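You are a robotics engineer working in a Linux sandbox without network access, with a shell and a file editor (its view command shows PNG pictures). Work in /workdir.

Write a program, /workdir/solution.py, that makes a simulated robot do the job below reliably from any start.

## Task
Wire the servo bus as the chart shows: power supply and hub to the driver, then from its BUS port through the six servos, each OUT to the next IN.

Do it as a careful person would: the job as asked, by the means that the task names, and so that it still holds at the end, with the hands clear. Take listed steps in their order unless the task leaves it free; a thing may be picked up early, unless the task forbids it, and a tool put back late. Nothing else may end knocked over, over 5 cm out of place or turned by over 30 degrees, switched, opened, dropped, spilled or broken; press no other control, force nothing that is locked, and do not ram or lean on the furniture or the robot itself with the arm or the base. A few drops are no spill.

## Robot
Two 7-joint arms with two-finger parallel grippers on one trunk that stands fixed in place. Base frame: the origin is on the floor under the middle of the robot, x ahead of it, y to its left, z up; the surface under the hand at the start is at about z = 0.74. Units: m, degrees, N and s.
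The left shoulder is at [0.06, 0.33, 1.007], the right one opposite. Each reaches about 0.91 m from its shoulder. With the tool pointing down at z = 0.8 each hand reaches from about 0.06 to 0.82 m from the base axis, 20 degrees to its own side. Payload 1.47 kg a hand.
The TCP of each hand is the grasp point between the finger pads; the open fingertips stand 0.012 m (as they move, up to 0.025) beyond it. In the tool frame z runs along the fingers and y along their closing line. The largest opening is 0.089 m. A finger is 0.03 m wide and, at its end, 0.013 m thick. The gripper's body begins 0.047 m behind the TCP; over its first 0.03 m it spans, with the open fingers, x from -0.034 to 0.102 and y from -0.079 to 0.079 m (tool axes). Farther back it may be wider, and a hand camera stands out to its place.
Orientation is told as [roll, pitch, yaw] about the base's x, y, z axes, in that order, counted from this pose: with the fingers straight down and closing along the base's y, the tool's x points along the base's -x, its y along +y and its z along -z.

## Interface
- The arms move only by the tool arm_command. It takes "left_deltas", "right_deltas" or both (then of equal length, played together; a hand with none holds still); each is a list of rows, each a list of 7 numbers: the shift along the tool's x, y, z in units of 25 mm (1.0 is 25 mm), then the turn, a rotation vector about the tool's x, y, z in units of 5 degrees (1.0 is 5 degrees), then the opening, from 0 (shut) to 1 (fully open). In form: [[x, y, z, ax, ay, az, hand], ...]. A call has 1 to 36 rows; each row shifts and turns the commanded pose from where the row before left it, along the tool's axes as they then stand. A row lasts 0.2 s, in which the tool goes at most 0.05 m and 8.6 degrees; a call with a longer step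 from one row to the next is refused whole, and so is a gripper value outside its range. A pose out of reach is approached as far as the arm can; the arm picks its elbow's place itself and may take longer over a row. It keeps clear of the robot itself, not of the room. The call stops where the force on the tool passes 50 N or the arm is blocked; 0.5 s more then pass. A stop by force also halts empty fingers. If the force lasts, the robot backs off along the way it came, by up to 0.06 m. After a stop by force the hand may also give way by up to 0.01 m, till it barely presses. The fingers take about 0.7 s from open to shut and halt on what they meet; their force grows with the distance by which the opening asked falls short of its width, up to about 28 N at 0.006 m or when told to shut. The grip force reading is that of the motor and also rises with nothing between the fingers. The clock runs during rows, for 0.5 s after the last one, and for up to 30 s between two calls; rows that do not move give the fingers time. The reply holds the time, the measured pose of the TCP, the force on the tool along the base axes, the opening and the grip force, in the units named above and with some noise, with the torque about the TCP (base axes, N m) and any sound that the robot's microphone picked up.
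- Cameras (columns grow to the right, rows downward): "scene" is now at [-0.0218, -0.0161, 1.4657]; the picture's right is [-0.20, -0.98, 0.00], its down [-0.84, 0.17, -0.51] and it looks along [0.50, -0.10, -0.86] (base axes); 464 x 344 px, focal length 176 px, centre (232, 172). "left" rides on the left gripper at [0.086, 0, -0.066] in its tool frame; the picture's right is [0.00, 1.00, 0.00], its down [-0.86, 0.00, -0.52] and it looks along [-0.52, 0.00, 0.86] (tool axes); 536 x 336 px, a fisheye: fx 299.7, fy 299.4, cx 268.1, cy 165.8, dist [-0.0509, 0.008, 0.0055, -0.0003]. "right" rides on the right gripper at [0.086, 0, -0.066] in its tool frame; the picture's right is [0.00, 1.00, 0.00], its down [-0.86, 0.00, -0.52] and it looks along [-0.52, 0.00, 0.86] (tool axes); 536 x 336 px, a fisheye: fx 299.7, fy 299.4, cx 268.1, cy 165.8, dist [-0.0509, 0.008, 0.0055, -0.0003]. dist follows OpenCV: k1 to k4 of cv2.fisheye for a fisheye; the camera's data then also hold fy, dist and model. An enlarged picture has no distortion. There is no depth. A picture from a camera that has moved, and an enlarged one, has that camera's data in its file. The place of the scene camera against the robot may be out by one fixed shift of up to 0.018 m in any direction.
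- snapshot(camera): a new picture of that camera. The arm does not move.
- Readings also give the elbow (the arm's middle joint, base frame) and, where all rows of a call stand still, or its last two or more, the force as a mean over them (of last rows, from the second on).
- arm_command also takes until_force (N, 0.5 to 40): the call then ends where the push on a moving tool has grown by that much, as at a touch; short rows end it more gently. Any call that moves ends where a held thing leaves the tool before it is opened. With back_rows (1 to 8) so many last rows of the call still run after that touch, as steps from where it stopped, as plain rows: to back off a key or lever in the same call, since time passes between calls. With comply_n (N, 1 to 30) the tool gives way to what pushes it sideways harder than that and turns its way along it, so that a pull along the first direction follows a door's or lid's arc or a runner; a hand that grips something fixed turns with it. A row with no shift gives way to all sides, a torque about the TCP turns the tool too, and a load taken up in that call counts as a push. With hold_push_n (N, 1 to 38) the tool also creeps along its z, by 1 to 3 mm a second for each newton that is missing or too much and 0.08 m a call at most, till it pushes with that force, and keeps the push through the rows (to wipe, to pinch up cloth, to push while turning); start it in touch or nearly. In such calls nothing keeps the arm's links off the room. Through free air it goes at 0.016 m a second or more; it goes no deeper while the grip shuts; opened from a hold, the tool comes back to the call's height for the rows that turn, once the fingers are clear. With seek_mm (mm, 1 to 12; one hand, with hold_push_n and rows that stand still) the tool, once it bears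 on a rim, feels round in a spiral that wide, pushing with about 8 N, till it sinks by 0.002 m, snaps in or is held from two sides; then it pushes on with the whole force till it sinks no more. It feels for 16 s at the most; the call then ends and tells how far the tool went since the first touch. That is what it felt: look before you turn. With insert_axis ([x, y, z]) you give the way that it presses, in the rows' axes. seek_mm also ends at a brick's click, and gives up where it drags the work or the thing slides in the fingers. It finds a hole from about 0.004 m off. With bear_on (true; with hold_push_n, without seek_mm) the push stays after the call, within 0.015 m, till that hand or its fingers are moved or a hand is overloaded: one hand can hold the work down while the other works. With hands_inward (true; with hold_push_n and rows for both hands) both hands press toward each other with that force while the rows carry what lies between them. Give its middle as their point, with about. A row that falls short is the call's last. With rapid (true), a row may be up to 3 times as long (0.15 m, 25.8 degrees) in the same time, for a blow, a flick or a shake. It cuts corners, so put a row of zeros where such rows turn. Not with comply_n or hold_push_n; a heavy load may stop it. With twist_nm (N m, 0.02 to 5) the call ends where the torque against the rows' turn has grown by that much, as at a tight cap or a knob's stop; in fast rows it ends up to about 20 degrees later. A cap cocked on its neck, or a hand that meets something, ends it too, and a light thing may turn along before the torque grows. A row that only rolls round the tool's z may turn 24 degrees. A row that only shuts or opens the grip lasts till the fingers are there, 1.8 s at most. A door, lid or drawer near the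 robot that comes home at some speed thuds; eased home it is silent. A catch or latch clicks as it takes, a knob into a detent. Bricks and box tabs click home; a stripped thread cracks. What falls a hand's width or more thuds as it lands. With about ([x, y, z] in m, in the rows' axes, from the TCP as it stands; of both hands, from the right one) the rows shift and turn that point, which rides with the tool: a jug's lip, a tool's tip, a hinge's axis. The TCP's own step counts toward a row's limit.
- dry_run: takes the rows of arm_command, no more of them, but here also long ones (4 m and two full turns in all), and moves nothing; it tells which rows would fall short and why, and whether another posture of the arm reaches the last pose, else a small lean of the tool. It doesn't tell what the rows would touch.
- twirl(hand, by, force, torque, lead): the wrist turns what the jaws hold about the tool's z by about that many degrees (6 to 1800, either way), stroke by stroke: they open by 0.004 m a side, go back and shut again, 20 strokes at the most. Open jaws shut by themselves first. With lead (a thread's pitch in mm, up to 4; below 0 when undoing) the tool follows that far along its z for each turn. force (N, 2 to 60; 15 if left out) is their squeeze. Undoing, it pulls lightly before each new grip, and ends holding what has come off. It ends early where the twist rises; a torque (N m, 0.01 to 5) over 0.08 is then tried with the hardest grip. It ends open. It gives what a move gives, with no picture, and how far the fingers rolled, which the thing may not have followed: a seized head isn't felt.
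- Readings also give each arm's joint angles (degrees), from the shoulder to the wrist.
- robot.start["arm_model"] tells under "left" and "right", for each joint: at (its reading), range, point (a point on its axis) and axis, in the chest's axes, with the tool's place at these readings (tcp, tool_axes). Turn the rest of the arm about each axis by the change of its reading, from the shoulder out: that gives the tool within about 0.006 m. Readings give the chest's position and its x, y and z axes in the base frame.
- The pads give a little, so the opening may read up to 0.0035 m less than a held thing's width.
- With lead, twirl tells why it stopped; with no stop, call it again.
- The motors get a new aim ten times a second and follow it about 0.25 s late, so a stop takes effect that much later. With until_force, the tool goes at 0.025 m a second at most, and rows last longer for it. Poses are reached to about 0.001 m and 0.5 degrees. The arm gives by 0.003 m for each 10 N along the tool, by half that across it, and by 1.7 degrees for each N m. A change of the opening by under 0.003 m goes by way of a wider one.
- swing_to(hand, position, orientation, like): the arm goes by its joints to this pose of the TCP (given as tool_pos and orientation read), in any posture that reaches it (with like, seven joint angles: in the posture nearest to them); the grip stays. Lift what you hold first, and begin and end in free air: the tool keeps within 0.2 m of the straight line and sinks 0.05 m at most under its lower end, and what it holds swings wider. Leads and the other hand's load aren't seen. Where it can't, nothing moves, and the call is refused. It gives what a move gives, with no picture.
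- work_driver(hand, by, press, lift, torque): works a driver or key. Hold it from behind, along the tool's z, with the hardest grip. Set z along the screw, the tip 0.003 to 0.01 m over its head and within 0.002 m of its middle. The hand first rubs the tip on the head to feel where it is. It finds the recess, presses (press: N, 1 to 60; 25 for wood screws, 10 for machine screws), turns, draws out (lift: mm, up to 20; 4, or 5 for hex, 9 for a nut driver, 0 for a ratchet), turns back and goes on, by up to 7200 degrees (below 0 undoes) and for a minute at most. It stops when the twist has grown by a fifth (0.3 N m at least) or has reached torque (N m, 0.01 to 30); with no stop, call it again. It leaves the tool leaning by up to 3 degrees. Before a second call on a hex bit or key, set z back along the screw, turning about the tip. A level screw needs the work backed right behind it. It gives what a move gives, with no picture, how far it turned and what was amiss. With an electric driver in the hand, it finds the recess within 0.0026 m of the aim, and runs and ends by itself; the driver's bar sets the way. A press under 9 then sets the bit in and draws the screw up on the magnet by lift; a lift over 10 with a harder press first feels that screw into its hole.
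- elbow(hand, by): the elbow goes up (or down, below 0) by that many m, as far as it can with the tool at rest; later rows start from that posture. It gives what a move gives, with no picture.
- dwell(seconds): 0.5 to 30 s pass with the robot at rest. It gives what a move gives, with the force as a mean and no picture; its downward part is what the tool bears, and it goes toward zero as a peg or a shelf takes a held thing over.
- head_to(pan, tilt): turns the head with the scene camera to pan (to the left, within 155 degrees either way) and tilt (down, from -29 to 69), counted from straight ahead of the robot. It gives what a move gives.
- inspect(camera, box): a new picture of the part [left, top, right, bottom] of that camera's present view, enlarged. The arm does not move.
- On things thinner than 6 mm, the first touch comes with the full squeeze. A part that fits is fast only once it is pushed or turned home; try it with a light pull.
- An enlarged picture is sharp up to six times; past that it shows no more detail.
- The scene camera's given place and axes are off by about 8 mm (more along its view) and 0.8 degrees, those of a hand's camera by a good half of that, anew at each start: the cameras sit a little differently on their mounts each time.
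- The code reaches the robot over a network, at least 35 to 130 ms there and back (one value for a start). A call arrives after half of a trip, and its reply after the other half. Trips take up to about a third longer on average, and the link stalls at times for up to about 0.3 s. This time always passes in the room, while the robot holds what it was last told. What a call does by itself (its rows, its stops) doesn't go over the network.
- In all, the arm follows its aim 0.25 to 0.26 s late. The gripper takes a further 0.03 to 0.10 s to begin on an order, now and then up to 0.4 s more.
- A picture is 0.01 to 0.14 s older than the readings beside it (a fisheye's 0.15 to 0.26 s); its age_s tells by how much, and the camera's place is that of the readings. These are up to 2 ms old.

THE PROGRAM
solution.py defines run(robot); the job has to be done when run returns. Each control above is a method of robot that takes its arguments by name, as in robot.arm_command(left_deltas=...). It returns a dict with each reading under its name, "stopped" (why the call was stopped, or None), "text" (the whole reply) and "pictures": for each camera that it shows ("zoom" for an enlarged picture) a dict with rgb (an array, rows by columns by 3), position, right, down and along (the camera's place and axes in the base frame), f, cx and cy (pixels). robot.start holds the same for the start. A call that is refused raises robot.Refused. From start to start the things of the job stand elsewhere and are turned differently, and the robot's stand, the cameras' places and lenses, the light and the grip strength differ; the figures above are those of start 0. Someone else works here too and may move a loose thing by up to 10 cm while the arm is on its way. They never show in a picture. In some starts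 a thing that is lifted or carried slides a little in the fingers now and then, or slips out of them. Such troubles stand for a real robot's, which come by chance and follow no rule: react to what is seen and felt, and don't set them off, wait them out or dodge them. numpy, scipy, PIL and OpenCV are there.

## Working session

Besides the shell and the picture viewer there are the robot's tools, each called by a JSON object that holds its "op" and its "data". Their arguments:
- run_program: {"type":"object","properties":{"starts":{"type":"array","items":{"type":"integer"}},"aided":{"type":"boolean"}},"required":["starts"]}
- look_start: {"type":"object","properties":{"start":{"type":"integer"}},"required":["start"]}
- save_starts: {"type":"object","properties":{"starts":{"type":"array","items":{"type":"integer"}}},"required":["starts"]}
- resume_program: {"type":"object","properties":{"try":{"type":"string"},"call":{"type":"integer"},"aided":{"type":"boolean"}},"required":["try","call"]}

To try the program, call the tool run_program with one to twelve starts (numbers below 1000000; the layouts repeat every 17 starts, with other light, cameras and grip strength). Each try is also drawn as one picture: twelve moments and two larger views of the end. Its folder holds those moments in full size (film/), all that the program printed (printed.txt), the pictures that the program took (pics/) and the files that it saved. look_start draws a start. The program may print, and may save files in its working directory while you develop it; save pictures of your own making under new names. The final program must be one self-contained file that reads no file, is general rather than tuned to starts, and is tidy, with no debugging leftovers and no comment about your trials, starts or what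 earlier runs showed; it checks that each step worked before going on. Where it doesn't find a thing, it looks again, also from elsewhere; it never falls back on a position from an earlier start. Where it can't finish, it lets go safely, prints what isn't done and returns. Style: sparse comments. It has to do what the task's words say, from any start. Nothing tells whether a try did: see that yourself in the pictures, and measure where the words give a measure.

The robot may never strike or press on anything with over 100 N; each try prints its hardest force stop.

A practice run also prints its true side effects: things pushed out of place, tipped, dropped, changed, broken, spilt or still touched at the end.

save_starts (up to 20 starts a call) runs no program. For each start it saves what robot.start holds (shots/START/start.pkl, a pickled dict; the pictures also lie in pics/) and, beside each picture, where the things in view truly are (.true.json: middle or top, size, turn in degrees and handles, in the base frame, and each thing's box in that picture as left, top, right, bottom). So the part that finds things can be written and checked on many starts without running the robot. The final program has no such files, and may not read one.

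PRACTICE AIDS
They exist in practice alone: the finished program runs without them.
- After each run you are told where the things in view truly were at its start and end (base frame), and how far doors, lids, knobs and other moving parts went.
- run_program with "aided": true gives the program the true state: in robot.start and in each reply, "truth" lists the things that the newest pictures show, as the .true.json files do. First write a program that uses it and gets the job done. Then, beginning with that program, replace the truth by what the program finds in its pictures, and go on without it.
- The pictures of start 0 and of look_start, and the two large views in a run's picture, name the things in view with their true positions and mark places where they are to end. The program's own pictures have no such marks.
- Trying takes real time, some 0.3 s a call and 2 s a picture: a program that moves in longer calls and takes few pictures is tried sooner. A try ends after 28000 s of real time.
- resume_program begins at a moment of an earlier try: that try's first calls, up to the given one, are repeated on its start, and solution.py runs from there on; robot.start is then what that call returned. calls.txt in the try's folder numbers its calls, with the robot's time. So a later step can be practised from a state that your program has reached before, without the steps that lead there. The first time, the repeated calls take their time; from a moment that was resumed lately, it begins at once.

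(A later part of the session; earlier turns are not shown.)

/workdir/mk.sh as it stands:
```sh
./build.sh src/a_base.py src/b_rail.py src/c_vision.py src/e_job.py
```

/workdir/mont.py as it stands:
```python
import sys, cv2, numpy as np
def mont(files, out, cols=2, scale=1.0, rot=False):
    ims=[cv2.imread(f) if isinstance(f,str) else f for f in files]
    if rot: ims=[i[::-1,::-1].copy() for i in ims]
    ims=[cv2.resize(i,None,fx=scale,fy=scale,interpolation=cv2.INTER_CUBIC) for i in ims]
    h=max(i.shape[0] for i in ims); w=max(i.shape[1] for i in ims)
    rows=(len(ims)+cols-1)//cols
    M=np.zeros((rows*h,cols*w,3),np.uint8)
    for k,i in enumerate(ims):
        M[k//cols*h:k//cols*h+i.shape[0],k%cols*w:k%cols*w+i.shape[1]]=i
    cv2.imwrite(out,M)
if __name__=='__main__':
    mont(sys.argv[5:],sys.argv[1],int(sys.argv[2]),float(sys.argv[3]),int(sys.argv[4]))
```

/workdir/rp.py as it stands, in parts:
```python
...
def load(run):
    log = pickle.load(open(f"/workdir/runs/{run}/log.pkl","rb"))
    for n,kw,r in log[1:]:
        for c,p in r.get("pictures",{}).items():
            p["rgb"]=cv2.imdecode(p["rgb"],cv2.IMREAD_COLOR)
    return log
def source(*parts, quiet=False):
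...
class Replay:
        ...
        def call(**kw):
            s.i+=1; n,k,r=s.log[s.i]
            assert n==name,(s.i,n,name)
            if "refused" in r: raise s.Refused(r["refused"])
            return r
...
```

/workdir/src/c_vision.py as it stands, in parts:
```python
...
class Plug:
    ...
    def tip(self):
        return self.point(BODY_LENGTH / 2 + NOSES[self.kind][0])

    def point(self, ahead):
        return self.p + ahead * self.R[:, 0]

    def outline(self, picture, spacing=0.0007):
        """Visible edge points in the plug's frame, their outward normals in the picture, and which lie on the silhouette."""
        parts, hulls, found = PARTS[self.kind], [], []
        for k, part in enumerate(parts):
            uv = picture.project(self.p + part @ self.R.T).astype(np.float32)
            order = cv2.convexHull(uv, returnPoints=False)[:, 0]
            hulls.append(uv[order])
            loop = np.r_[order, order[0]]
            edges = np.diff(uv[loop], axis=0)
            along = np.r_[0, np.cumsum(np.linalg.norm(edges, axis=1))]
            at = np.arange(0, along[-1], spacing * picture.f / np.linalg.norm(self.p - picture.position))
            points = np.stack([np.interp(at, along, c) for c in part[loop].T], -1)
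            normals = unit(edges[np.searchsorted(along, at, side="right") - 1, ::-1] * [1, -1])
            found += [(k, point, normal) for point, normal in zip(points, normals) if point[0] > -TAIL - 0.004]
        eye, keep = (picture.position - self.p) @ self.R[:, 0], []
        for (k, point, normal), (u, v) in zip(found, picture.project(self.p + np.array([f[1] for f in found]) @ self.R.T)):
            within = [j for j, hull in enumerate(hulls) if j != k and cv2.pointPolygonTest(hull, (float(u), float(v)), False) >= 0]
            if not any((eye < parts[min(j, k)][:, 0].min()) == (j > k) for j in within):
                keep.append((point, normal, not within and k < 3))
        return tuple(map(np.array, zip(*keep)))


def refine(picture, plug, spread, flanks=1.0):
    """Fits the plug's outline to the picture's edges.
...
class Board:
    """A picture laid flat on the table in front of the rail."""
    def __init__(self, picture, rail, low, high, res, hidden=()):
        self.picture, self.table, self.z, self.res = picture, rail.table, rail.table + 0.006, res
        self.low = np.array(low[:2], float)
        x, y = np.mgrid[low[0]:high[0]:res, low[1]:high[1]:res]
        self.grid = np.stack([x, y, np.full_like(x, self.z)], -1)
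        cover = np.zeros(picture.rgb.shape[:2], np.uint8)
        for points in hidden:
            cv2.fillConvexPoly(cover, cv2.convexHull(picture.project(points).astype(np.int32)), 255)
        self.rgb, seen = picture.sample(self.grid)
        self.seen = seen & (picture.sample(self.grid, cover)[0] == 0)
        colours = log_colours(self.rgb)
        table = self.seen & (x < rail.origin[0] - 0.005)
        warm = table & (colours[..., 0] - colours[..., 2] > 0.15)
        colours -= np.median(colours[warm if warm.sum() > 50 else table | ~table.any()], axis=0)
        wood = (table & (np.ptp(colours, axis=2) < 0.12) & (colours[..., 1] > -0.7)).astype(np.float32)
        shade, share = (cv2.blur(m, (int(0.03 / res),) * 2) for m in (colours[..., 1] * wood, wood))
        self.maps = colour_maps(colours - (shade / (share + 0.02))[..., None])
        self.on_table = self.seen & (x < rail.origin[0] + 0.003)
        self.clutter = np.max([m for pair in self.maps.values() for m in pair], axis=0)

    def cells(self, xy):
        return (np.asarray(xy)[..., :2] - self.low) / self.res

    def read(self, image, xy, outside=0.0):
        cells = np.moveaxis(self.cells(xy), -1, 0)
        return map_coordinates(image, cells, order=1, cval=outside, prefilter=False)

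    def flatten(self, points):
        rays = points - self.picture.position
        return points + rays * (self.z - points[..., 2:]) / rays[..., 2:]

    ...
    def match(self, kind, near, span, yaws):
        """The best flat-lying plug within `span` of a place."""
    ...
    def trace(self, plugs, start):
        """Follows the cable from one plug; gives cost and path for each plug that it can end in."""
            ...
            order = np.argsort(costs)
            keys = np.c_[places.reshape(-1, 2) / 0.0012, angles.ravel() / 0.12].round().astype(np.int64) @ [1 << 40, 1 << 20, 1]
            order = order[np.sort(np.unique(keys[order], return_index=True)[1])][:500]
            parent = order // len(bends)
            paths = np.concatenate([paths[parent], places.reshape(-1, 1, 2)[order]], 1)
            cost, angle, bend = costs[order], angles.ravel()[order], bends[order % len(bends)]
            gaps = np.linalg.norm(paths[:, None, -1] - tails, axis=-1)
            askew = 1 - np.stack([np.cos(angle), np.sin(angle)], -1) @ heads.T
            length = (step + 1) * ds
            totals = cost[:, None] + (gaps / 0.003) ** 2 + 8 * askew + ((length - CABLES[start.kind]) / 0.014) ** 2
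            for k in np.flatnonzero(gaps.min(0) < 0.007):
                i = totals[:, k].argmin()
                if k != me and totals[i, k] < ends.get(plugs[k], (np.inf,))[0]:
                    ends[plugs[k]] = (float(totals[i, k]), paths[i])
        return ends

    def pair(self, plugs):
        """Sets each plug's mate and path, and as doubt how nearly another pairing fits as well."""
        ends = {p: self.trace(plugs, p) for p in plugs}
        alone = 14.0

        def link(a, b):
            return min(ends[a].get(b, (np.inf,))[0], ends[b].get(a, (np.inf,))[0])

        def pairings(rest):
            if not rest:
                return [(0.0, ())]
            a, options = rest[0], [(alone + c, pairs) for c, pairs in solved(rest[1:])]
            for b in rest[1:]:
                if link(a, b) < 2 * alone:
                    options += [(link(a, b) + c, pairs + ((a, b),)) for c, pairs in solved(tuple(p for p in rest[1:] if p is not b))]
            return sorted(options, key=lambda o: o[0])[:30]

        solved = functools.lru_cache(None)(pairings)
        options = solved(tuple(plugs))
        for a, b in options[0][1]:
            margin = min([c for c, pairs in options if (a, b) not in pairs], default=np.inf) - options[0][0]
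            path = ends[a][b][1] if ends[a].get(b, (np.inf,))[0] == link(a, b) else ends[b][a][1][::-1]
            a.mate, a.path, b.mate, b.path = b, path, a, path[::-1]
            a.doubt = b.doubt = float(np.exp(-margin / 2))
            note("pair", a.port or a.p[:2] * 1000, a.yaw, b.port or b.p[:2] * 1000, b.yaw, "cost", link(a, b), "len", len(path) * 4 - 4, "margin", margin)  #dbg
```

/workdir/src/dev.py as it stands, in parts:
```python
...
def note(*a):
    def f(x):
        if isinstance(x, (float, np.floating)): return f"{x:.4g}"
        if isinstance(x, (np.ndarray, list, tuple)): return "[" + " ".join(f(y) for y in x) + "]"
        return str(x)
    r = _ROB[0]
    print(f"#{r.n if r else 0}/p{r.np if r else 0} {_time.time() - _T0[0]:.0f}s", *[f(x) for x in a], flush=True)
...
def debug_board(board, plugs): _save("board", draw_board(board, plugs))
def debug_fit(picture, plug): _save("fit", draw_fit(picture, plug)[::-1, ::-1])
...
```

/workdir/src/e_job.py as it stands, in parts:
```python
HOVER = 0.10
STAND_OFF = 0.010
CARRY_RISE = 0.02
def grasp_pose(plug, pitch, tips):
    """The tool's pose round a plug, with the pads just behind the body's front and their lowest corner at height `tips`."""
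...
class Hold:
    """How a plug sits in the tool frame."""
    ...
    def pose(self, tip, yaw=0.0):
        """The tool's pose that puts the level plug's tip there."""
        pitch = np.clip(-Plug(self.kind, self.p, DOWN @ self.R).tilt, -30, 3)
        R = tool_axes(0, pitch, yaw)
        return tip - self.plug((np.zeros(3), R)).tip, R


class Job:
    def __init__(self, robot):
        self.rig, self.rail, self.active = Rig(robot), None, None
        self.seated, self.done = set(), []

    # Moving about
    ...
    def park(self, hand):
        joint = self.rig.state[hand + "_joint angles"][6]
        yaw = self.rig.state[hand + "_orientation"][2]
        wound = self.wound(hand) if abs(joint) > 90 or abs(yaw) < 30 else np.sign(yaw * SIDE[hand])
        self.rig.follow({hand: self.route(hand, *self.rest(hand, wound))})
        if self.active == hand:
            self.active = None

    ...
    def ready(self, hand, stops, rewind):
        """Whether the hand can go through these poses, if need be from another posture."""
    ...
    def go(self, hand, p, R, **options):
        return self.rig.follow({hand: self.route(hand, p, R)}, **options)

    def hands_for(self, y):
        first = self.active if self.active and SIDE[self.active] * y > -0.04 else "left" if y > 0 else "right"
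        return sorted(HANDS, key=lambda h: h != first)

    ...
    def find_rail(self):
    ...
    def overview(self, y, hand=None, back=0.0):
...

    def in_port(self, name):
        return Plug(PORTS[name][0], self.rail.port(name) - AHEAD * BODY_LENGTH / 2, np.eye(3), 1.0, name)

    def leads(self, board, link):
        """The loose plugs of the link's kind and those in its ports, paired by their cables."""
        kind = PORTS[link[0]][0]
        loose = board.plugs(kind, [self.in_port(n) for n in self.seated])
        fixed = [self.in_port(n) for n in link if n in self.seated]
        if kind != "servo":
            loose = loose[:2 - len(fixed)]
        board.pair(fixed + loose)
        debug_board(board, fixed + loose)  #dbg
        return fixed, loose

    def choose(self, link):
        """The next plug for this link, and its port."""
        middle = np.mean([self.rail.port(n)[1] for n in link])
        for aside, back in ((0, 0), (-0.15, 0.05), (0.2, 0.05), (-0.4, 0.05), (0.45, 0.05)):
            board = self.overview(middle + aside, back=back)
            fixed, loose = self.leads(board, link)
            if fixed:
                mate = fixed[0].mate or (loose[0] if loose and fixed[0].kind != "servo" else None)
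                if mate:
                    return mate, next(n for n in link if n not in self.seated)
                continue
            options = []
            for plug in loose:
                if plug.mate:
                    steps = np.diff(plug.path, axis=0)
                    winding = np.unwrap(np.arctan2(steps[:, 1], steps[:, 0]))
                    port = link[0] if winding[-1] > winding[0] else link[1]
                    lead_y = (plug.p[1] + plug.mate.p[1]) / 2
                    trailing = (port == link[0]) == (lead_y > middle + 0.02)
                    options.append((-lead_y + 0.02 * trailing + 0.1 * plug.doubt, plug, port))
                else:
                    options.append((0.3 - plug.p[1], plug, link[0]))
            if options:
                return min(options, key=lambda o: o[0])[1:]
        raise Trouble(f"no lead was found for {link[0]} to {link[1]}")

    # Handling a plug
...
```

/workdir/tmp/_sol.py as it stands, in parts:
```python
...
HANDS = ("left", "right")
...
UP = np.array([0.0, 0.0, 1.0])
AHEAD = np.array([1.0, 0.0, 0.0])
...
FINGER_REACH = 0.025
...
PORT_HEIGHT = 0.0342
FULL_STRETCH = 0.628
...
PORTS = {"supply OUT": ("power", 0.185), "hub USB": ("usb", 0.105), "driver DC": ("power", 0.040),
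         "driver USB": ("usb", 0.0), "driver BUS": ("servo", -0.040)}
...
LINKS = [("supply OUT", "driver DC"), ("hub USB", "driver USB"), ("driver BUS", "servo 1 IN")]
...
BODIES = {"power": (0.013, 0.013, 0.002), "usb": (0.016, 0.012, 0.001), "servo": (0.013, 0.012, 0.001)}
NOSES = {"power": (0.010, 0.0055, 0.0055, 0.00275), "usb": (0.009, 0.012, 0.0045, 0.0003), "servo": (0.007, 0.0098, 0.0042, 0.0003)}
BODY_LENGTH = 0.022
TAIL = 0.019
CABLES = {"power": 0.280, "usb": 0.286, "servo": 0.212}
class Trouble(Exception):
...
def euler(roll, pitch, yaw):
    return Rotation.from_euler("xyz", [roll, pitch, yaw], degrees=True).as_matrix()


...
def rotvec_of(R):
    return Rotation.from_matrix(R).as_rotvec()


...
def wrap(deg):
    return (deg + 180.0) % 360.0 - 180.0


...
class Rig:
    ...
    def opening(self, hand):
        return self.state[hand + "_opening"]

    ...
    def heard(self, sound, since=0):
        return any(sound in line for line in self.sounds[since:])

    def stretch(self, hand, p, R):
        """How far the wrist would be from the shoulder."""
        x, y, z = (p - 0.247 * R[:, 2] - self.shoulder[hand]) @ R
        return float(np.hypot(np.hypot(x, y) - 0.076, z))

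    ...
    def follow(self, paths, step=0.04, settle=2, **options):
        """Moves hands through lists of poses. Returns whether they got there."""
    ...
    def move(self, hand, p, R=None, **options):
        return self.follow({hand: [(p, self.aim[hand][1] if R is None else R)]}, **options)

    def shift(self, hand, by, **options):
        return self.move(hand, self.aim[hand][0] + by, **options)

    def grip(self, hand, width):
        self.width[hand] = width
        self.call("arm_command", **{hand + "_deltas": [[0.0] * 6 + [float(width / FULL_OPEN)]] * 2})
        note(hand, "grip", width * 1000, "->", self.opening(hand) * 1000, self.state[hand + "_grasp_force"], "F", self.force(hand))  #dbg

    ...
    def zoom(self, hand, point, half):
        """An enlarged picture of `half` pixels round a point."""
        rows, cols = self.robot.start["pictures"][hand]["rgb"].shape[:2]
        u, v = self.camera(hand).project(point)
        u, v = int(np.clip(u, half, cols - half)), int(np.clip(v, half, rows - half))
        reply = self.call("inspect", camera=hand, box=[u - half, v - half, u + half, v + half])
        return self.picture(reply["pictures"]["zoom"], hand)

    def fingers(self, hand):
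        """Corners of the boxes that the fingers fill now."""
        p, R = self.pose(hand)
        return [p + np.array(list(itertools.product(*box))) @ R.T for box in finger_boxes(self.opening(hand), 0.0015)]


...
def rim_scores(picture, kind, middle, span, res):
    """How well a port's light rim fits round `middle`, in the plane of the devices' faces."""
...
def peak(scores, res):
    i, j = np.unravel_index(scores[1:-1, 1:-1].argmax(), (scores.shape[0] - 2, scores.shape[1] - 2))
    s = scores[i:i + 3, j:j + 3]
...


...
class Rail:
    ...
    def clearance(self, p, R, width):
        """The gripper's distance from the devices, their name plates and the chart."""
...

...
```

View /workdir/tmp/m.png

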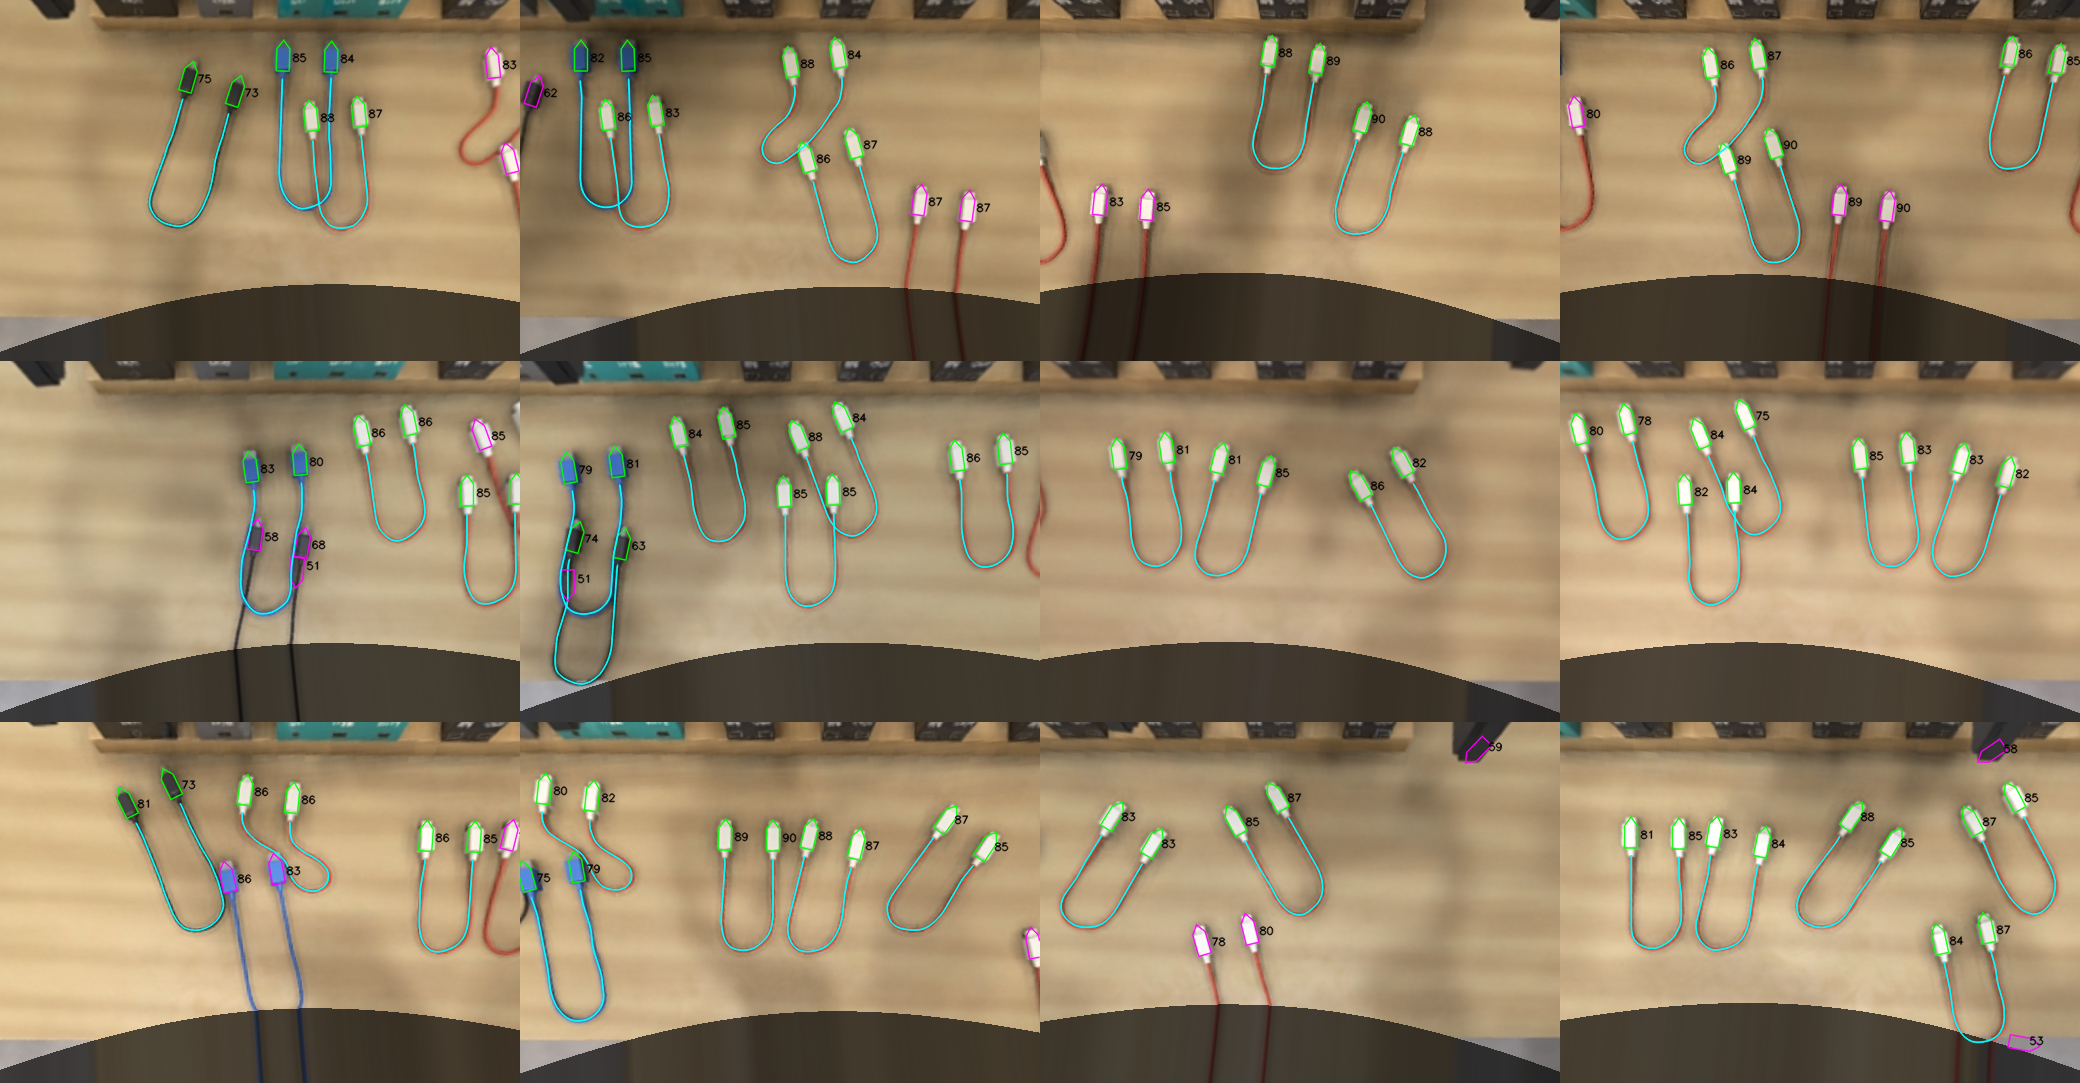

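```bash
cd /workdir && cp -r src tmp/src_010 && python3 - <<'EOF'
import re
s=open('src/c_vision.py').read()
s=s.replace('''        self.clutter = np.max([m for pair in self.maps.values() for m in pair], axis=0)
''','''        self.clutter = np.max([m for pair in self.maps.values() for m in pair], axis=0) * self.seen
''')
s=s.replace('''    def flatten(self, points):''','''    def area(self, image, plug, along, across):
        """The marked area (mm^2) in two strips, one to each side of the plug's axis."""
        x, y = np.mgrid[along[0]:along[1]:0.001, across[0] + 0.00025:across[1]:0.0005]
        spots = np.stack([np.r_[x, x], np.r_[y, -y], 0 * np.r_[x, x]], -1) @ euler(0, 0, plug.yaw).T + plug.p
        return float(self.read(image, spots).sum() * 0.5)

    def beside(self, plug, gap=0.005):
        """How much lies where the fingers would come down."""
        half = BODIES[plug.kind][0] / 2
        return self.area(self.clutter, plug, (-0.023, 0.009), (half + 0.002, half + gap + 0.009))

    def upon(self, plug):
        """How much of other cables lies over the plug."""
        others = np.max([pair[1] for kind, pair in self.maps.items() if kind != plug.kind or kind == "servo"], axis=0)
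        top = Plug(plug.kind, self.flatten(plug.p + 0.006 * UP), plug.R)
        return self.area(others * self.seen, top, (-0.010, 0.010), (0, 0.005))

    def flatten(self, points):''')
s=s.replace('''            length = (step + 1) * ds
''','''            length = (step + 1) * ds
            if step == 25:
                start.path = paths[0]
''')
s=s.replace('''    def pair(self, plugs):
        """Sets each plug's mate and path, and as doubt how nearly another pairing fits as well."""
''','''    def pair(self, plugs, earlier=()):
        """Sets each plug's mate and path, and as doubt how nearly another pairing fits as well.
        Pairs that lie as they did among the `earlier` plugs are favoured."""
''')
s=s.replace('''        def link(a, b):
            return min(ends[a].get(b, (np.inf,))[0], ends[b].get(a, (np.inf,))[0])
''','''        def traced(a, b):
            return ends[a].get(b, (np.inf, None))

        @functools.lru_cache(None)
        def link(a, b):
            known = [1 - e.doubt for e in earlier if e.mate and e.lies_as(a) and e.mate.lies_as(b)]
            return min(traced(a, b)[0], traced(b, a)[0]) - 8 * max(known, default=0)
''')
s=s.replace('''            path = ends[a][b][1] if ends[a].get(b, (np.inf,))[0] == link(a, b) else ends[b][a][1][::-1]
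''','''            path = traced(a, b)[1] if traced(a, b)[0] <= traced(b, a)[0] else traced(b, a)[1][::-1]
''')
s=s.replace('''    def outline(self, picture, spacing=0.0007):''','''    def lies_as(self, other, within=0.005):
        return np.linalg.norm(self.p - other.p) < within and abs(wrap(self.yaw - other.yaw)) < 12

    def outline(self, picture, spacing=0.0007):''')
open('src/c_vision.py','w').write(s)

s=open('src/e_job.py').read()
head=s[:s.index("    def in_port(self, name):")]
head=head.replace('''        self.seated, self.done = set(), []
''','''        self.seated, self.done, self.earlier, self.failed = set(), [], [], []
''')
tail='''    def in_port(self, name):
        return Plug(PORTS[name][0], self.rail.port(name) - AHEAD * BODY_LENGTH / 2, np.eye(3), 1.0, name)

    def leads(self, board, link):
        """The plugs in the link's ports and all loose ones, paired by their cables."""
        fixed, loose = [self.in_port(n) for n in link if n in self.seated], []
        for kind in BODIES:
            missing = sum(PORTS[n][0] == kind and n not in self.seated for pair in LINKS for n in pair)
            plugs = board.plugs(kind, [self.in_port(n) for n in self.seated])[:missing]
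            if kind == PORTS[link[0]][0]:
                board.pair(fixed + plugs, self.earlier)
                self.earlier = plugs
            loose += [p for p in plugs if p.score > 0.6 or kind == PORTS[link[0]][0]]
        debug_board(board, fixed + loose)  #dbg
        return fixed, loose

    def overhang(self, plug, names, length):
        """The distance from the fingers round this plug to what stands `length` out of these ports."""
        if not names:
            return np.inf
        points = np.array([self.rail.port(n) - d * AHEAD for n in names for d in np.linspace(0, length, 12)])
        x, y, _ = ((points - plug.p) @ euler(0, 0, plug.yaw)).T
        return float(np.hypot(np.maximum(abs(x + 0.007) - 0.015, 0), np.maximum(abs(y) - 0.033, 0)).min() - 0.007)

    def blocked(self, plug):
        return self.overhang(plug, self.seated, 0.036) < 0.002

    def failures(self, plug):
        return sum(plug.lies_as(f, 0.008) for f in self.failed)

    def in_the_way(self, loose, plug, name):
        """Other plugs that could not be taken any more once this port is filled."""
        return [p for p in loose if p is not plug and self.overhang(p, [name], 0.055) < 0 and self.failures(p) < 3]

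    def choose(self, link):
        """The next plug for this link and its port, with the view that shows it and the loose plugs in that."""
        middle = np.mean([self.rail.port(n)[1] for n in link])
        for aside, back in ((0, 0), (-0.15, 0.05), (0.2, 0.05), (-0.4, 0.05), (0.45, 0.05)):
            board = self.overview(middle + aside, back=back)
            fixed, loose = self.leads(board, link)
            mine = [p for p in loose if p.kind == PORTS[link[0]][0]]
            if fixed:
                mate = fixed[0].mate or (mine[0] if mine and fixed[0].kind != "servo" else None)
                if mate:
                    return mate, next(n for n in link if n not in self.seated), board, loose
                continue
            options = []
            for plug in mine:
                if plug.mate:
                    steps = np.diff(plug.path, axis=0)
                    winding = np.unwrap(np.arctan2(steps[:, 1], steps[:, 0]))
                    port = link[0] if winding[-1] > winding[0] else link[1]
                    lead_y = (plug.p[1] + plug.mate.p[1]) / 2
                    trailing = (port == link[0]) == (lead_y > middle + 0.02)
                    cost = -lead_y + 0.02 * trailing + 0.1 * plug.doubt + 0.03 * len(self.in_the_way(loose, plug, port))
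                else:
                    port, cost = link[0], 0.3 - plug.p[1]
                cost += 0.06 * self.blocked(plug) + 0.04 * self.failures(plug) + 0.001 * min(board.upon(plug), 60) + 0.0001 * board.beside(plug)
                options.append((cost, plug, port))
            if options:
                return *min(options, key=lambda o: o[0])[1:], board, loose
        raise Trouble(f"no lead was found for {link[0]} to {link[1]}")

    def free_spot(self, board, plug):
        """A flat-lying plug at a place near this one with room for the fingers."""
        rail = self.rail
        clutter = ((board.clutter > 0.4) | ~board.seen).astype(np.uint8)
        own = [(board.flatten(np.array([plug.point(-TAIL), plug.tip])), 20)] + ([(plug.path, 8)] if plug.path is not None else [])
        for line, width in own:
            cv2.polylines(clutter, [board.cells(line)[:, ::-1].astype(np.int32)], False, 0, width)
        room = cv2.distanceTransform(1 - clutter, cv2.DIST_L2, 3) * board.res
        depth = rail.origin[0] - board.grid[..., 0]
        away = np.linalg.norm((board.grid - plug.p)[..., :2], axis=-1)
        cost = 0.12 * away - np.minimum(room, 0.032) + 0.1 * np.maximum(0.15 - depth, 0) + ((depth < 0.1) | (depth > 0.19) | (away < 0.045))
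        if plug.mate:
            cost += np.linalg.norm((board.grid - plug.mate.p)[..., :2], axis=-1) > 0.8 * CABLES[plug.kind]
        spot = board.grid[np.unravel_index(cost.argmin(), cost.shape)]
        return Plug(plug.kind, spot + 0.007 * AHEAD, euler(0, 0, np.clip(plug.yaw, -10, 10)))

    # Handling a plug

    def carry_route(self, start, hold, goal):
        level = self.rail.table + PORT_HEIGHT + CARRY_RISE
        p, R = hold.pose(goal.tip, goal.yaw)
        return [(start[0] + UP * (level - hold.plug(start).p[2]), start[1]), (p + UP * (level - goal.tip[2]), R), (p, R)]

    def before_port(self, name):
        plug = self.in_port(name)
        return Plug(plug.kind, plug.p - (NOSES[plug.kind][0] + STAND_OFF) * AHEAD, plug.R, port=name)

    def plan(self, plug, goal):
        """A hand and a pitch with which the plug can be taken and brought to the goal."""
        rig, rail, options = self.rig, self.rail, []
        for hand in self.hands_for((plug.p[1] + 2 * goal.p[1]) / 3):
            for pitch in (0, -4, -8, -12, -16):
                p, R = grasp_pose(plug, pitch, rail.table + 0.002)
                hold = Hold(plug, (p, R))
                stops = [(np.r_[p[:2], rail.table + HOVER], R), (p, R), *self.carry_route((p, R), hold, goal)]
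                if goal.port:
                    stops.append(hold.pose(rail.port(goal.port) + 0.012 * AHEAD))
                if max(rig.stretch(hand, *s) for s in stops) < FULL_STRETCH and min(rail.clearance(*s, 0.022) for s in stops[:3]) > 0.001:
                    options.append((hand, pitch, stops))
                    break
        options.sort(key=lambda o: o[1] < -8)
        for rewind in (False, True):
            for hand, pitch, stops in options:
                if self.ready(hand, stops, rewind):
                    return hand, pitch
        return None

    def close_look(self, hand, plug):
        rig = self.rig
        picture = rig.zoom(hand, plug.p, 75)
        board = Board(picture, self.rail, plug.p - 0.055, plug.p + 0.055, 0.0004, rig.fingers(hand))
        found = board.match(plug.kind, plug.p, 0.01, plug.yaw + np.arange(-16, 17, 4))
        fitted = refine(picture, found, [0.0015, 0.001, 0.0015, 6, 6, 3])
        note("close", found.p * 1000, found.yaw, found.score, "fit", (fitted.p - found.p) * 1000, np.degrees(rotvec_of(found.R.T @ fitted.R)), fitted.score, "upon", board.upon(fitted), "beside", board.beside(fitted))  #dbg
        debug_fit(picture, fitted)  #dbg
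        return (fitted, board) if found.score > 0.5 else (None, board)

    def take(self, hand, plug, pitch):
        """Looks at the plug from close by and grips it. Returns how it sits in the hand."""
        rig, rail = self.rig, self.rail
        rig.width[hand] = 0.026
        p, R = grasp_pose(plug, pitch, rail.table)
        if not self.go(hand, np.r_[p[:2], rail.table + HOVER], R, settle=3):
            return None
        plug, board = self.close_look(hand, plug)
        if plug is None or self.blocked(plug) or (board.upon(plug) > 25 and self.failures(plug) < 2):
            return None
        gap = next((g for g in (0.005, 0.0035, 0.0025) if board.beside(plug, g) < 8), None)
        rig.width[hand], tips = BODIES[plug.kind][0] + 2 * (gap or 0.0035), 0.003 if gap else 0.0048
        p, R = grasp_pose(plug, pitch + (max(plug.tilt, -12) if plug.tilt < -5 else 0), rail.table + tips)
        rig.follow({hand: [(np.r_[p[:2], rail.table + HOVER - 0.01], R), (p + 0.045 * UP, R)]}, settle=0)
        rig.move(hand, p, R, step=0.005, until_force=4)
        if rig.pose(hand)[0][2] - p[2] + tips > 0.0075:
            return None
        if rig.state["stopped"]:
            rig.shift(hand, 0.001 * UP)
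        rig.grip(hand, 0.0)
        if not self.holding(hand, plug.kind):
            rig.grip(hand, min(rig.opening(hand) + 0.006, 0.03))
            return None
        p, R = rig.pose(hand)
        level = Plug(plug.kind, plug.p - R[:, 1] * (R[:, 1] @ (plug.p - p)), euler(0, plug.tilt - 2.5, rig.state[hand + "_orientation"][2]))
        return Hold(level, (p, R))

    def holding(self, hand, kind):
        return -0.0025 < self.rig.opening(hand) - BODIES[kind][0] < 0.0015

    def carry(self, hand, hold, goal):
        """Brings the plug to the goal, or until its cable catches on something."""
        rig = self.rig
        *across, last = self.carry_route(rig.aim[hand], hold, goal)
        if not rig.follow({hand: across}, step=0.005, settle=0, until_force=4):
            return False
        return rig.move(hand, *last, step=0.005, settle=3, until_force=4) or not goal.port

    def check_hold(self, hand, hold):
        rig = self.rig
        expected = hold.plug(rig.pose(hand))
        picture = rig.zoom(hand, expected.point(0.005), 55)
        plug = refine(picture, expected, [0.001, 0.001, 0.003, 0.5, 7, 0.5], flanks=0.0)
        new = Hold(plug, rig.pose(hand))
        note("hold", hold.p * 1000, "->", new.p * 1000, "tilt", expected.tilt, plug.tilt, plug.score)  #dbg
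        debug_fit(picture, plug)  #dbg
        return new, plug.score, picture

    def insert(self, hand, hold, name):
        rig, rail = self.rig, self.rail
        nose = NOSES[hold.kind][0]
        for attempt in range(3):
            if not self.holding(hand, hold.kind):
                return False
            hold, score, picture = self.check_hold(hand, hold)
            if score < 0.55:
                return False
            offset, sure = peak(rim_scores(picture, hold.kind, rail.port(name), 0.0035, 1e-4), 1e-4)
            note("rim", offset * 1000, sure)  #dbg
            port = rail.port(name) + (offset if sure > 0.45 else 0)
            lag = 0.5 * (rig.aim[hand][0] - rig.pose(hand)[0])
            p, R = hold.pose(port - 0.004 * AHEAD)
            rig.move(hand, p + lag, R, step=0.004, settle=1)
            since = len(rig.sounds)
            rig.shift(hand, (nose + 0.016) * AHEAD, step=0.002, until_force=15)
            depth = hold.plug(rig.pose(hand)).tip - port
            note("pushed", depth * 1000, "of", nose * 1000)  #dbg
            if not rig.heard("snap", since) and attempt:
                rig.call("arm_command", **{hand + "_deltas": [[0.0] * 7] * 3}, hold_push_n=15, seek_mm=5,
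                         insert_axis=(rig.pose(hand)[1].T @ AHEAD).tolist())
                rig.aim[hand] = rig.pose(hand)
                depth = hold.plug(rig.pose(hand)).tip - port
                note("sought", depth * 1000, rig.state["stopped"])  #dbg
            if rig.heard("snap", since):
                return True
            rig.follow({hand: [(rig.aim[hand][0] - (max(depth[0], 0) + 0.004) * AHEAD, rig.aim[hand][1]),
                               hold.pose(port - STAND_OFF * AHEAD)]}, step=0.005)
        return False

    def let_go(self, hand):
        rig = self.rig
        rig.grip(hand, rig.opening(hand) + 0.004)
        rig.shift(hand, 0.03 * UP, step=0.01, settle=0)

    def put_down(self, hand, hold, goal):
        rig = self.rig
        if rig.opening(hand) > 0.006 and not self.carry(hand, hold, goal):
            rig.move(hand, np.r_[rig.aim[hand][0][:2], self.rail.table + FINGER_REACH + 0.003], step=0.005, until_force=4)
        self.let_go(hand)

    def tow(self, board, plug):
        """Pinches the plug's cable where there is room and draws the plug to a free spot."""
        rig, rail, options = self.rig, self.rail, []
        if plug.path is None:
            board.trace([plug], plug)
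        spot = self.free_spot(board, plug)
        note("=== tow", plug.p * 1000, plug.yaw, "->", spot.p * 1000)  #dbg
        for i in range(4, min(len(plug.path) - 4, 30)):
            heading = plug.path[i - 3] - plug.path[i + 3]
            R = euler(0, 0, (np.degrees(np.arctan2(heading[1], heading[0])) + 90) % 180 - 90)
            piece = Plug(plug.kind, np.r_[plug.path[i], board.z] + 0.007 * R[:, 0], R)
            crowd = board.area(board.clutter, piece, (-0.024, 0.010), (0.0045, 0.018))
            if not self.blocked(piece):
                options.append((crowd + 3 * i + 0.3 * abs(piece.yaw) + 100 * self.failures(piece), i, piece))
        for _, i, piece in sorted(options)[:6]:
            for hand, pitch in itertools.product(self.hands_for(piece.p[1]), (0, -10)):
                p, R = grasp_pose(piece, pitch, rail.table)
                end = np.r_[p[:2] + (spot.p - plug.p)[:2], p[2] + 0.004]
                end[0] = max(end[0], rail.origin[0] - 0.25)
                stops = [(p + 0.045 * UP, R), (p, R), (end, R)]
                if max(rig.stretch(hand, *s) for s in stops) < FULL_STRETCH and rail.clearance(p, R, 0.016) > 0.001 and self.ready(hand, stops, True):
                    self.failed.append(piece)
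                    rig.width[hand] = 0.016
                    self.go(hand, *stops[0], settle=0)
                    rig.move(hand, p - 0.002 * UP, R, step=0.004, until_force=3)
                    if rig.pose(hand)[0][2] - p[2] < 0.005:
                        rig.grip(hand, 0.0)
                        rig.follow({hand: [(rig.aim[hand][0] + 0.004 * UP, R), (end, R)]}, step=0.005, until_force=4)
                        rig.grip(hand, 0.014)
                        self.let_go(hand)
                    return

    def bring(self, board, plug, name=None):
        """Puts the plug into the named port, or else aside. One that cannot be taken is towed clear first."""
        spot = self.free_spot(board, plug)
        goal = self.before_port(name) if name else spot
        note("=== plug", plug.p * 1000, plug.yaw, "->", name or spot.p * 1000, "upon", board.upon(plug), "beside", board.beside(plug), "failures", self.failures(plug))  #dbg
        plan = None if self.blocked(plug) or self.failures(plug) % 2 else self.plan(plug, goal)
        if plan is None:
            self.tow(board, plug)
        else:
            hand, pitch = plan
            hold = self.take(hand, plug, pitch)
            if hold is None:
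                note("FAIL take")  #dbg
                if self.rig.pose(hand)[0][2] < self.rail.table + HOVER - 0.01:
                    self.rig.shift(hand, 0.03 * UP, step=0.01, settle=0)
            elif name and self.carry(hand, hold, goal) and self.insert(hand, hold, name):
                self.seated.add(name)
                self.let_go(hand)
            else:
                if name: note("FAIL insert")  #dbg
                self.put_down(hand, hold, spot)
        self.failed.append(plug)

    def wire(self, link):
        for _ in range(12):
            if all(n in self.seated for n in link):
                break
            plug, name, board, loose = self.choose(link)
            others = self.in_the_way(loose, plug, name)
            if others:
                self.bring(board, others[0])
            else:
                self.bring(board, plug, name)
        if not all(n in self.seated for n in link):
            raise Trouble(f"{link[0]} to {link[1]} could not be plugged in")
        self.done.append(link)


def run(robot):
    job = Job(robot)
    try:
        job.find_rail()
        for link in LINKS:
            job.wire(link)
        for y in (0.08, -0.15, -0.38): job.leads(job.overview(job.rail.origin[1] + y), LINKS[-1])  #dbg
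    except Trouble as trouble:
        print(f"Stopped: {trouble}.")
    for hand in HANDS:
        job.park(hand)
    for link in LINKS:
        if link not in job.done:
            print(f"Not wired: {link[0]} to {link[1]}.")
'''
open('src/e_job.py','w').write(head+tail)
EOF
./mk.sh && cat > t9.py <<'EOF'
from rp import *
from mont import mont
import traceback
S=source("a_base","b_rail","c_vision","e_job")
S.debug_board=lambda *a:None; S.debug_fit=lambda *a:None
log=load("010_start0")
job=S.Job(Replay(log))
n0=S.note; S.note=lambda *a:None
job.find_rail(); S.note=n0
plug,name,board,loose=job.choose(S.LINKS[0])
print(plug.p,name)
for p in loose: print(p.kind,np.round(p.p*1000),round(p.yaw),round(p.score,2),"upon",round(board.upon(p)),"beside",round(board.beside(p)),"over",[round(job.overhang(p,[n],0.055)*1000) for n in ("supply OUT","driver DC","hub USB","driver USB")], np.round(job.free_spot(board,p).p*1000))
EOF
python3 t9.py
```

```text
right at [0.361 -0.403 1.1] [-0.1 0 10.2] off [1 -3 0] F [-0.43 -0.22 0.46] open 0.0886 
left at [0.4094 0.2461 0.9824] [0 15.8 0.2] off [1 -1.6 0.2] F [0.47 -0.34 -0.12] open 0.0885 
pair [457.1 233.4] -16 [472.1 278.4] -18 cost 13.36 len 276 margin 14.64
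[0.4720608  0.27841958 0.74682   ] supply OUT
power [457. 233. 747.] -16 0.71 upon 0 beside 0 over [47, 21, -5, 59] [419. 232. 746.]
power [472. 278. 747.] -18 0.71 upon 0 beside 0 over [-1, 63, -2, 103] [430. 278. 746.]
usb [494. 184. 746.] -2 0.84 upon 0 beside 21 over [95, -7, 15, 9] [371. 222. 746.]
usb [493. 137. 746.] 0 0.83 upon 0 beside 47 over [142, -2, 63, -7] [418.  69. 746.]
servo [434. 156. 746.] 6 0.87 upon 0 beside 194 over [126, 22, 52, 18] [371. 222. 746.]
servo [438. 108. 746.] 8 0.85 upon 0 beside 23 over [173, 36, 95, 19] [393.  67. 746.]
```

{"op": "run_program", "data": {"starts": [0,1,2,4]}}

```text
start 0: the program ran to its end; ended at 672 s after 368 calls; force stops 0; side effects: none; picture: runs/011_start0/film.png
truly, at the start (base frame, m): power lead middle [0.383, 0.282, 0.743]; power plug middle [0.474, 0.279, 0.746], turned -107.0 degrees; power plug middle [0.46, 0.233, 0.746], turned -107.0 degrees; usb lead middle [0.406, 0.162, 0.743]; usb plug middle [0.494, 0.185, 0.746], turned -91.0 degrees; usb plug middle [0.494, 0.137, 0.746], turned -91.0 degrees; servo lead middle [0.368, 0.125, 0.744]; servo plug middle [0.434, 0.157, 0.746], turned -83.0 degrees; servo plug middle [0.438, 0.108, 0.746], turned -83.0 degrees; servo lead middle [0.43, -0.034, 0.743]; servo plug middle [0.487, -0.025, 0.746], turned -80.0 degrees; servo plug middle [0.496, -0.072, 0.746], turned -80.0 degrees; servo lead middle [0.334, -0.085, 0.743]; servo plug middle [0.393, -0.042, 0.746], turned -73.0 degrees; servo plug middle [0.407, -0.088, 0.746], turned -73.0 degrees; servo lead middle [0.279, -0.169, 0.743]
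truly, at the end (base frame, m): power lead middle [0.436, 0.248, 0.76]; power plug middle [0.514, 0.32, 0.774], turned -90.0 degrees; power plug middle [0.513, 0.175, 0.773], turned -91.0 degrees; usb lead middle [0.43, 0.187, 0.758]; usb plug middle [0.514, 0.24, 0.774], turned -90.0 degrees; usb plug middle [0.514, 0.135, 0.774], turned -90.0 degrees; servo lead middle [0.444, 0.063, 0.77]; servo plug middle [0.512, 0.095, 0.775], turned -90.0 degrees; servo plug middle [0.512, 0.029, 0.774], turned -92.0 degrees; servo lead middle [0.452, -0.009, 0.766]; servo plug middle [0.512, 0.001, 0.774], turned -90.0 degrees; servo plug middle [0.512, -0.059, 0.775], turned -90.0 degrees; servo lead middle [0.444, -0.117, 0.768]; servo plug middle [0.512, -0.087, 0.774], turned -90.0 degrees; servo plug middle [0.512, -0.147, 0.774], turned -90.0 degrees; servo lead middle [0.444, -0.293, 0.77]

start 1: the program ran to its end; ended at 960 s after 487 calls; force stops 0; side effects: none; picture: runs/011_start1/film.png
truly, at the start (base frame, m): power lead middle [0.488, 0.15, 0.743]; power plug middle [0.579, 0.159, 0.746], turned -99.0 degrees; power plug middle [0.571, 0.112, 0.746], turned -99.0 degrees; usb lead middle [0.562, 0.144, 0.743]; usb plug middle [0.646, 0.163, 0.746], turned -83.0 degrees; usb plug middle [0.652, 0.116, 0.746], turned -83.0 degrees; servo lead middle [0.618, 0.016, 0.743]; servo plug middle [0.681, 0.053, 0.746], turned -78.0 degrees; servo plug middle [0.691, 0.006, 0.746], turned -78.0 degrees; servo lead middle [0.623, -0.115, 0.743]; servo plug middle [0.677, -0.067, 0.746], turned -69.0 degrees; servo plug middle [0.696, -0.111, 0.746], turned -67.0 degrees; servo lead middle [0.552, -0.078, 0.743]; servo plug middle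 [0.62, -0.052, 0.746], turned -88.0 degrees; servo plug middle [0.622, -0.1, 0.746], turned -88.0 degrees; servo lead middle [0.592, -0.258, 0.743]
truly, at the end (base frame, m): power lead middle [0.58, 0.208, 0.759]; power plug middle [0.713, 0.269, 0.774], turned -87.0 degrees; power plug middle [0.503, 0.114, 0.746], turned 155.0 degrees; usb lead middle [0.64, 0.166, 0.764]; usb plug middle [0.714, 0.19, 0.774], turned -90.0 degrees; usb plug middle [0.713, 0.085, 0.774], turned -90.0 degrees; servo lead middle [0.645, 0.012, 0.767]; servo plug middle [0.712, 0.044, 0.774], turned -90.0 degrees; servo plug middle [0.713, -0.021, 0.774], turned -90.0 degrees; servo lead middle [0.648, -0.095, 0.771]; servo plug middle [0.712, -0.049, 0.774], turned -90.0 degrees; servo plug middle [0.712, -0.109, 0.774], turned -90.0 degrees; servo lead middle [0.645, -0.16, 0.768]; servo plug middle [0.712, -0.137, 0.774], turned -90.0 degrees; servo plug middle [0.712, -0.197, 0.774], turned -91.0 degrees; servo lead middle [0.644, -0.255, 0.767]

start 2: the program ran to its end; ended at 517 s after 291 calls; force stops 0; side effects: none; picture: runs/011_start2/film.png
truly, at the start (base frame, m): power lead middle [0.308, 0.293, 0.743]; power plug middle [0.397, 0.313, 0.746], turned -93.0 degrees; power plug middle [0.395, 0.265, 0.746], turned -93.0 degrees; usb lead middle [0.33, 0.114, 0.743]; usb plug middle [0.389, 0.183, 0.746], turned -56.0 degrees; usb plug middle [0.416, 0.144, 0.746], turned -56.0 degrees; servo lead middle [0.422, 0.148, 0.743]; servo plug middle [0.487, 0.18, 0.746], turned -83.0 degrees; servo plug middle [0.494, 0.133, 0.746], turned -82.0 degrees; servo lead middle [0.352, -0.012, 0.743]; servo plug middle [0.422, 0.005,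 0.746], turned -96.0 degrees; servo plug middle [0.417, -0.043, 0.746], turned -96.0 degrees; servo lead middle [0.382, -0.177, 0.743]; servo plug middle [0.432, -0.124, 0.746], turned -63.0 degrees; servo plug middle [0.454, -0.167, 0.746], turned -63.0 degrees; servo lead middle [0.31, -0.237, 0.743]
truly, at the end (base frame, m): power lead middle [0.44, 0.174, 0.769]; power plug middle [0.514, 0.269, 0.774], turned -87.0 degrees; power plug middle [0.513, 0.124, 0.774], turned -88.0 degrees; usb lead middle [0.395, 0.178, 0.755]; usb plug middle [0.513, 0.19, 0.775], turned -90.0 degrees; usb plug middle [0.39, 0.072, 0.752], turned -158.0 degrees; servo lead middle [0.427, 0.041, 0.757]; servo plug middle [0.43, 0.088, 0.753], turned 33.0 degrees; servo plug middle [0.511, -0.018, 0.773], turned -104.0 degrees; servo lead middle [0.352, -0.012, 0.743]; servo plug middle [0.422, 0.005, 0.746], turned -96.0 degrees; servo plug middle [0.417, -0.043, 0.746], turned -96.0 degrees; servo lead middle [0.382, -0.177, 0.743]; servo plug middle [0.432, -0.124, 0.746], turned -63.0 degrees; servo plug middle [0.454, -0.167, 0.746], turned -63.0 degrees; servo lead middle [0.31, -0.237, 0.743]

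start 4: the program ran to its end; ended at 547 s after 300 calls; force stops 0; side effects: none; picture: runs/011_start4/film.png
truly, at the start (base frame, m): power lead middle [0.602, 0.381, 0.743]; power plug middle [0.671, 0.439, 0.746], turned -65.0 degrees; power plug middle [0.692, 0.396, 0.746], turned -65.0 degrees; usb lead middle [0.514, 0.296, 0.743]; usb plug middle [0.596, 0.337, 0.746], turned -79.0 degrees; usb plug middle [0.605, 0.29, 0.746], turned -79.0 degrees; servo lead middle [0.621, 0.275, 0.743]; servo plug middle [0.681, 0.322, 0.746], turned -98.0 degrees; servo plug middle [0.675, 0.274, 0.746], turned -98.0 degrees; servo lead middle [0.568, 0.119, 0.743]; servo plug middle [0.637, 0.142, 0.746], turned -91.0 degrees; servo plug middle [0.636, 0.093, 0.746], turned -91.0 degrees; servo lead middle [0.566, 0.049, 0.743]; servo plug middle [0.638, 0.058, 0.746], turned -102.0 degrees; servo plug middle [0.628, 0.011, 0.746], turned -102.0 degrees; servo lead middle [0.585, -0.058, 0.743]
truly, at the end (base frame, m): power lead middle [0.647, 0.342, 0.779]; power plug middle [0.714, 0.419, 0.774], turned -88.0 degrees; power plug middle [0.714, 0.275, 0.774], turned -91.0 degrees; usb lead middle [0.63, 0.29, 0.758]; usb plug middle [0.714, 0.339, 0.774], turned -90.0 degrees; usb plug middle [0.714, 0.235, 0.774], turned -90.0 degrees; servo lead middle [0.658, 0.134, 0.772]; servo plug middle [0.713, 0.194, 0.774], turned -90.0 degrees; servo plug middle [0.712, 0.129, 0.774], turned -91.0 degrees; servo lead middle [0.544, -0.034, 0.745]; servo plug middle [0.594, 0.022, 0.746], turned -63.0 degrees; servo plug middle [0.616, -0.03, 0.746], turned -71.0 degrees; servo lead middle [0.644, 0.071, 0.766]; servo plug middle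 [0.713, 0.1, 0.774], turned -90.0 degrees; servo plug middle [0.712, 0.041, 0.774], turned -91.0 degrees; servo lead middle [0.549, -0.091, 0.743]
```

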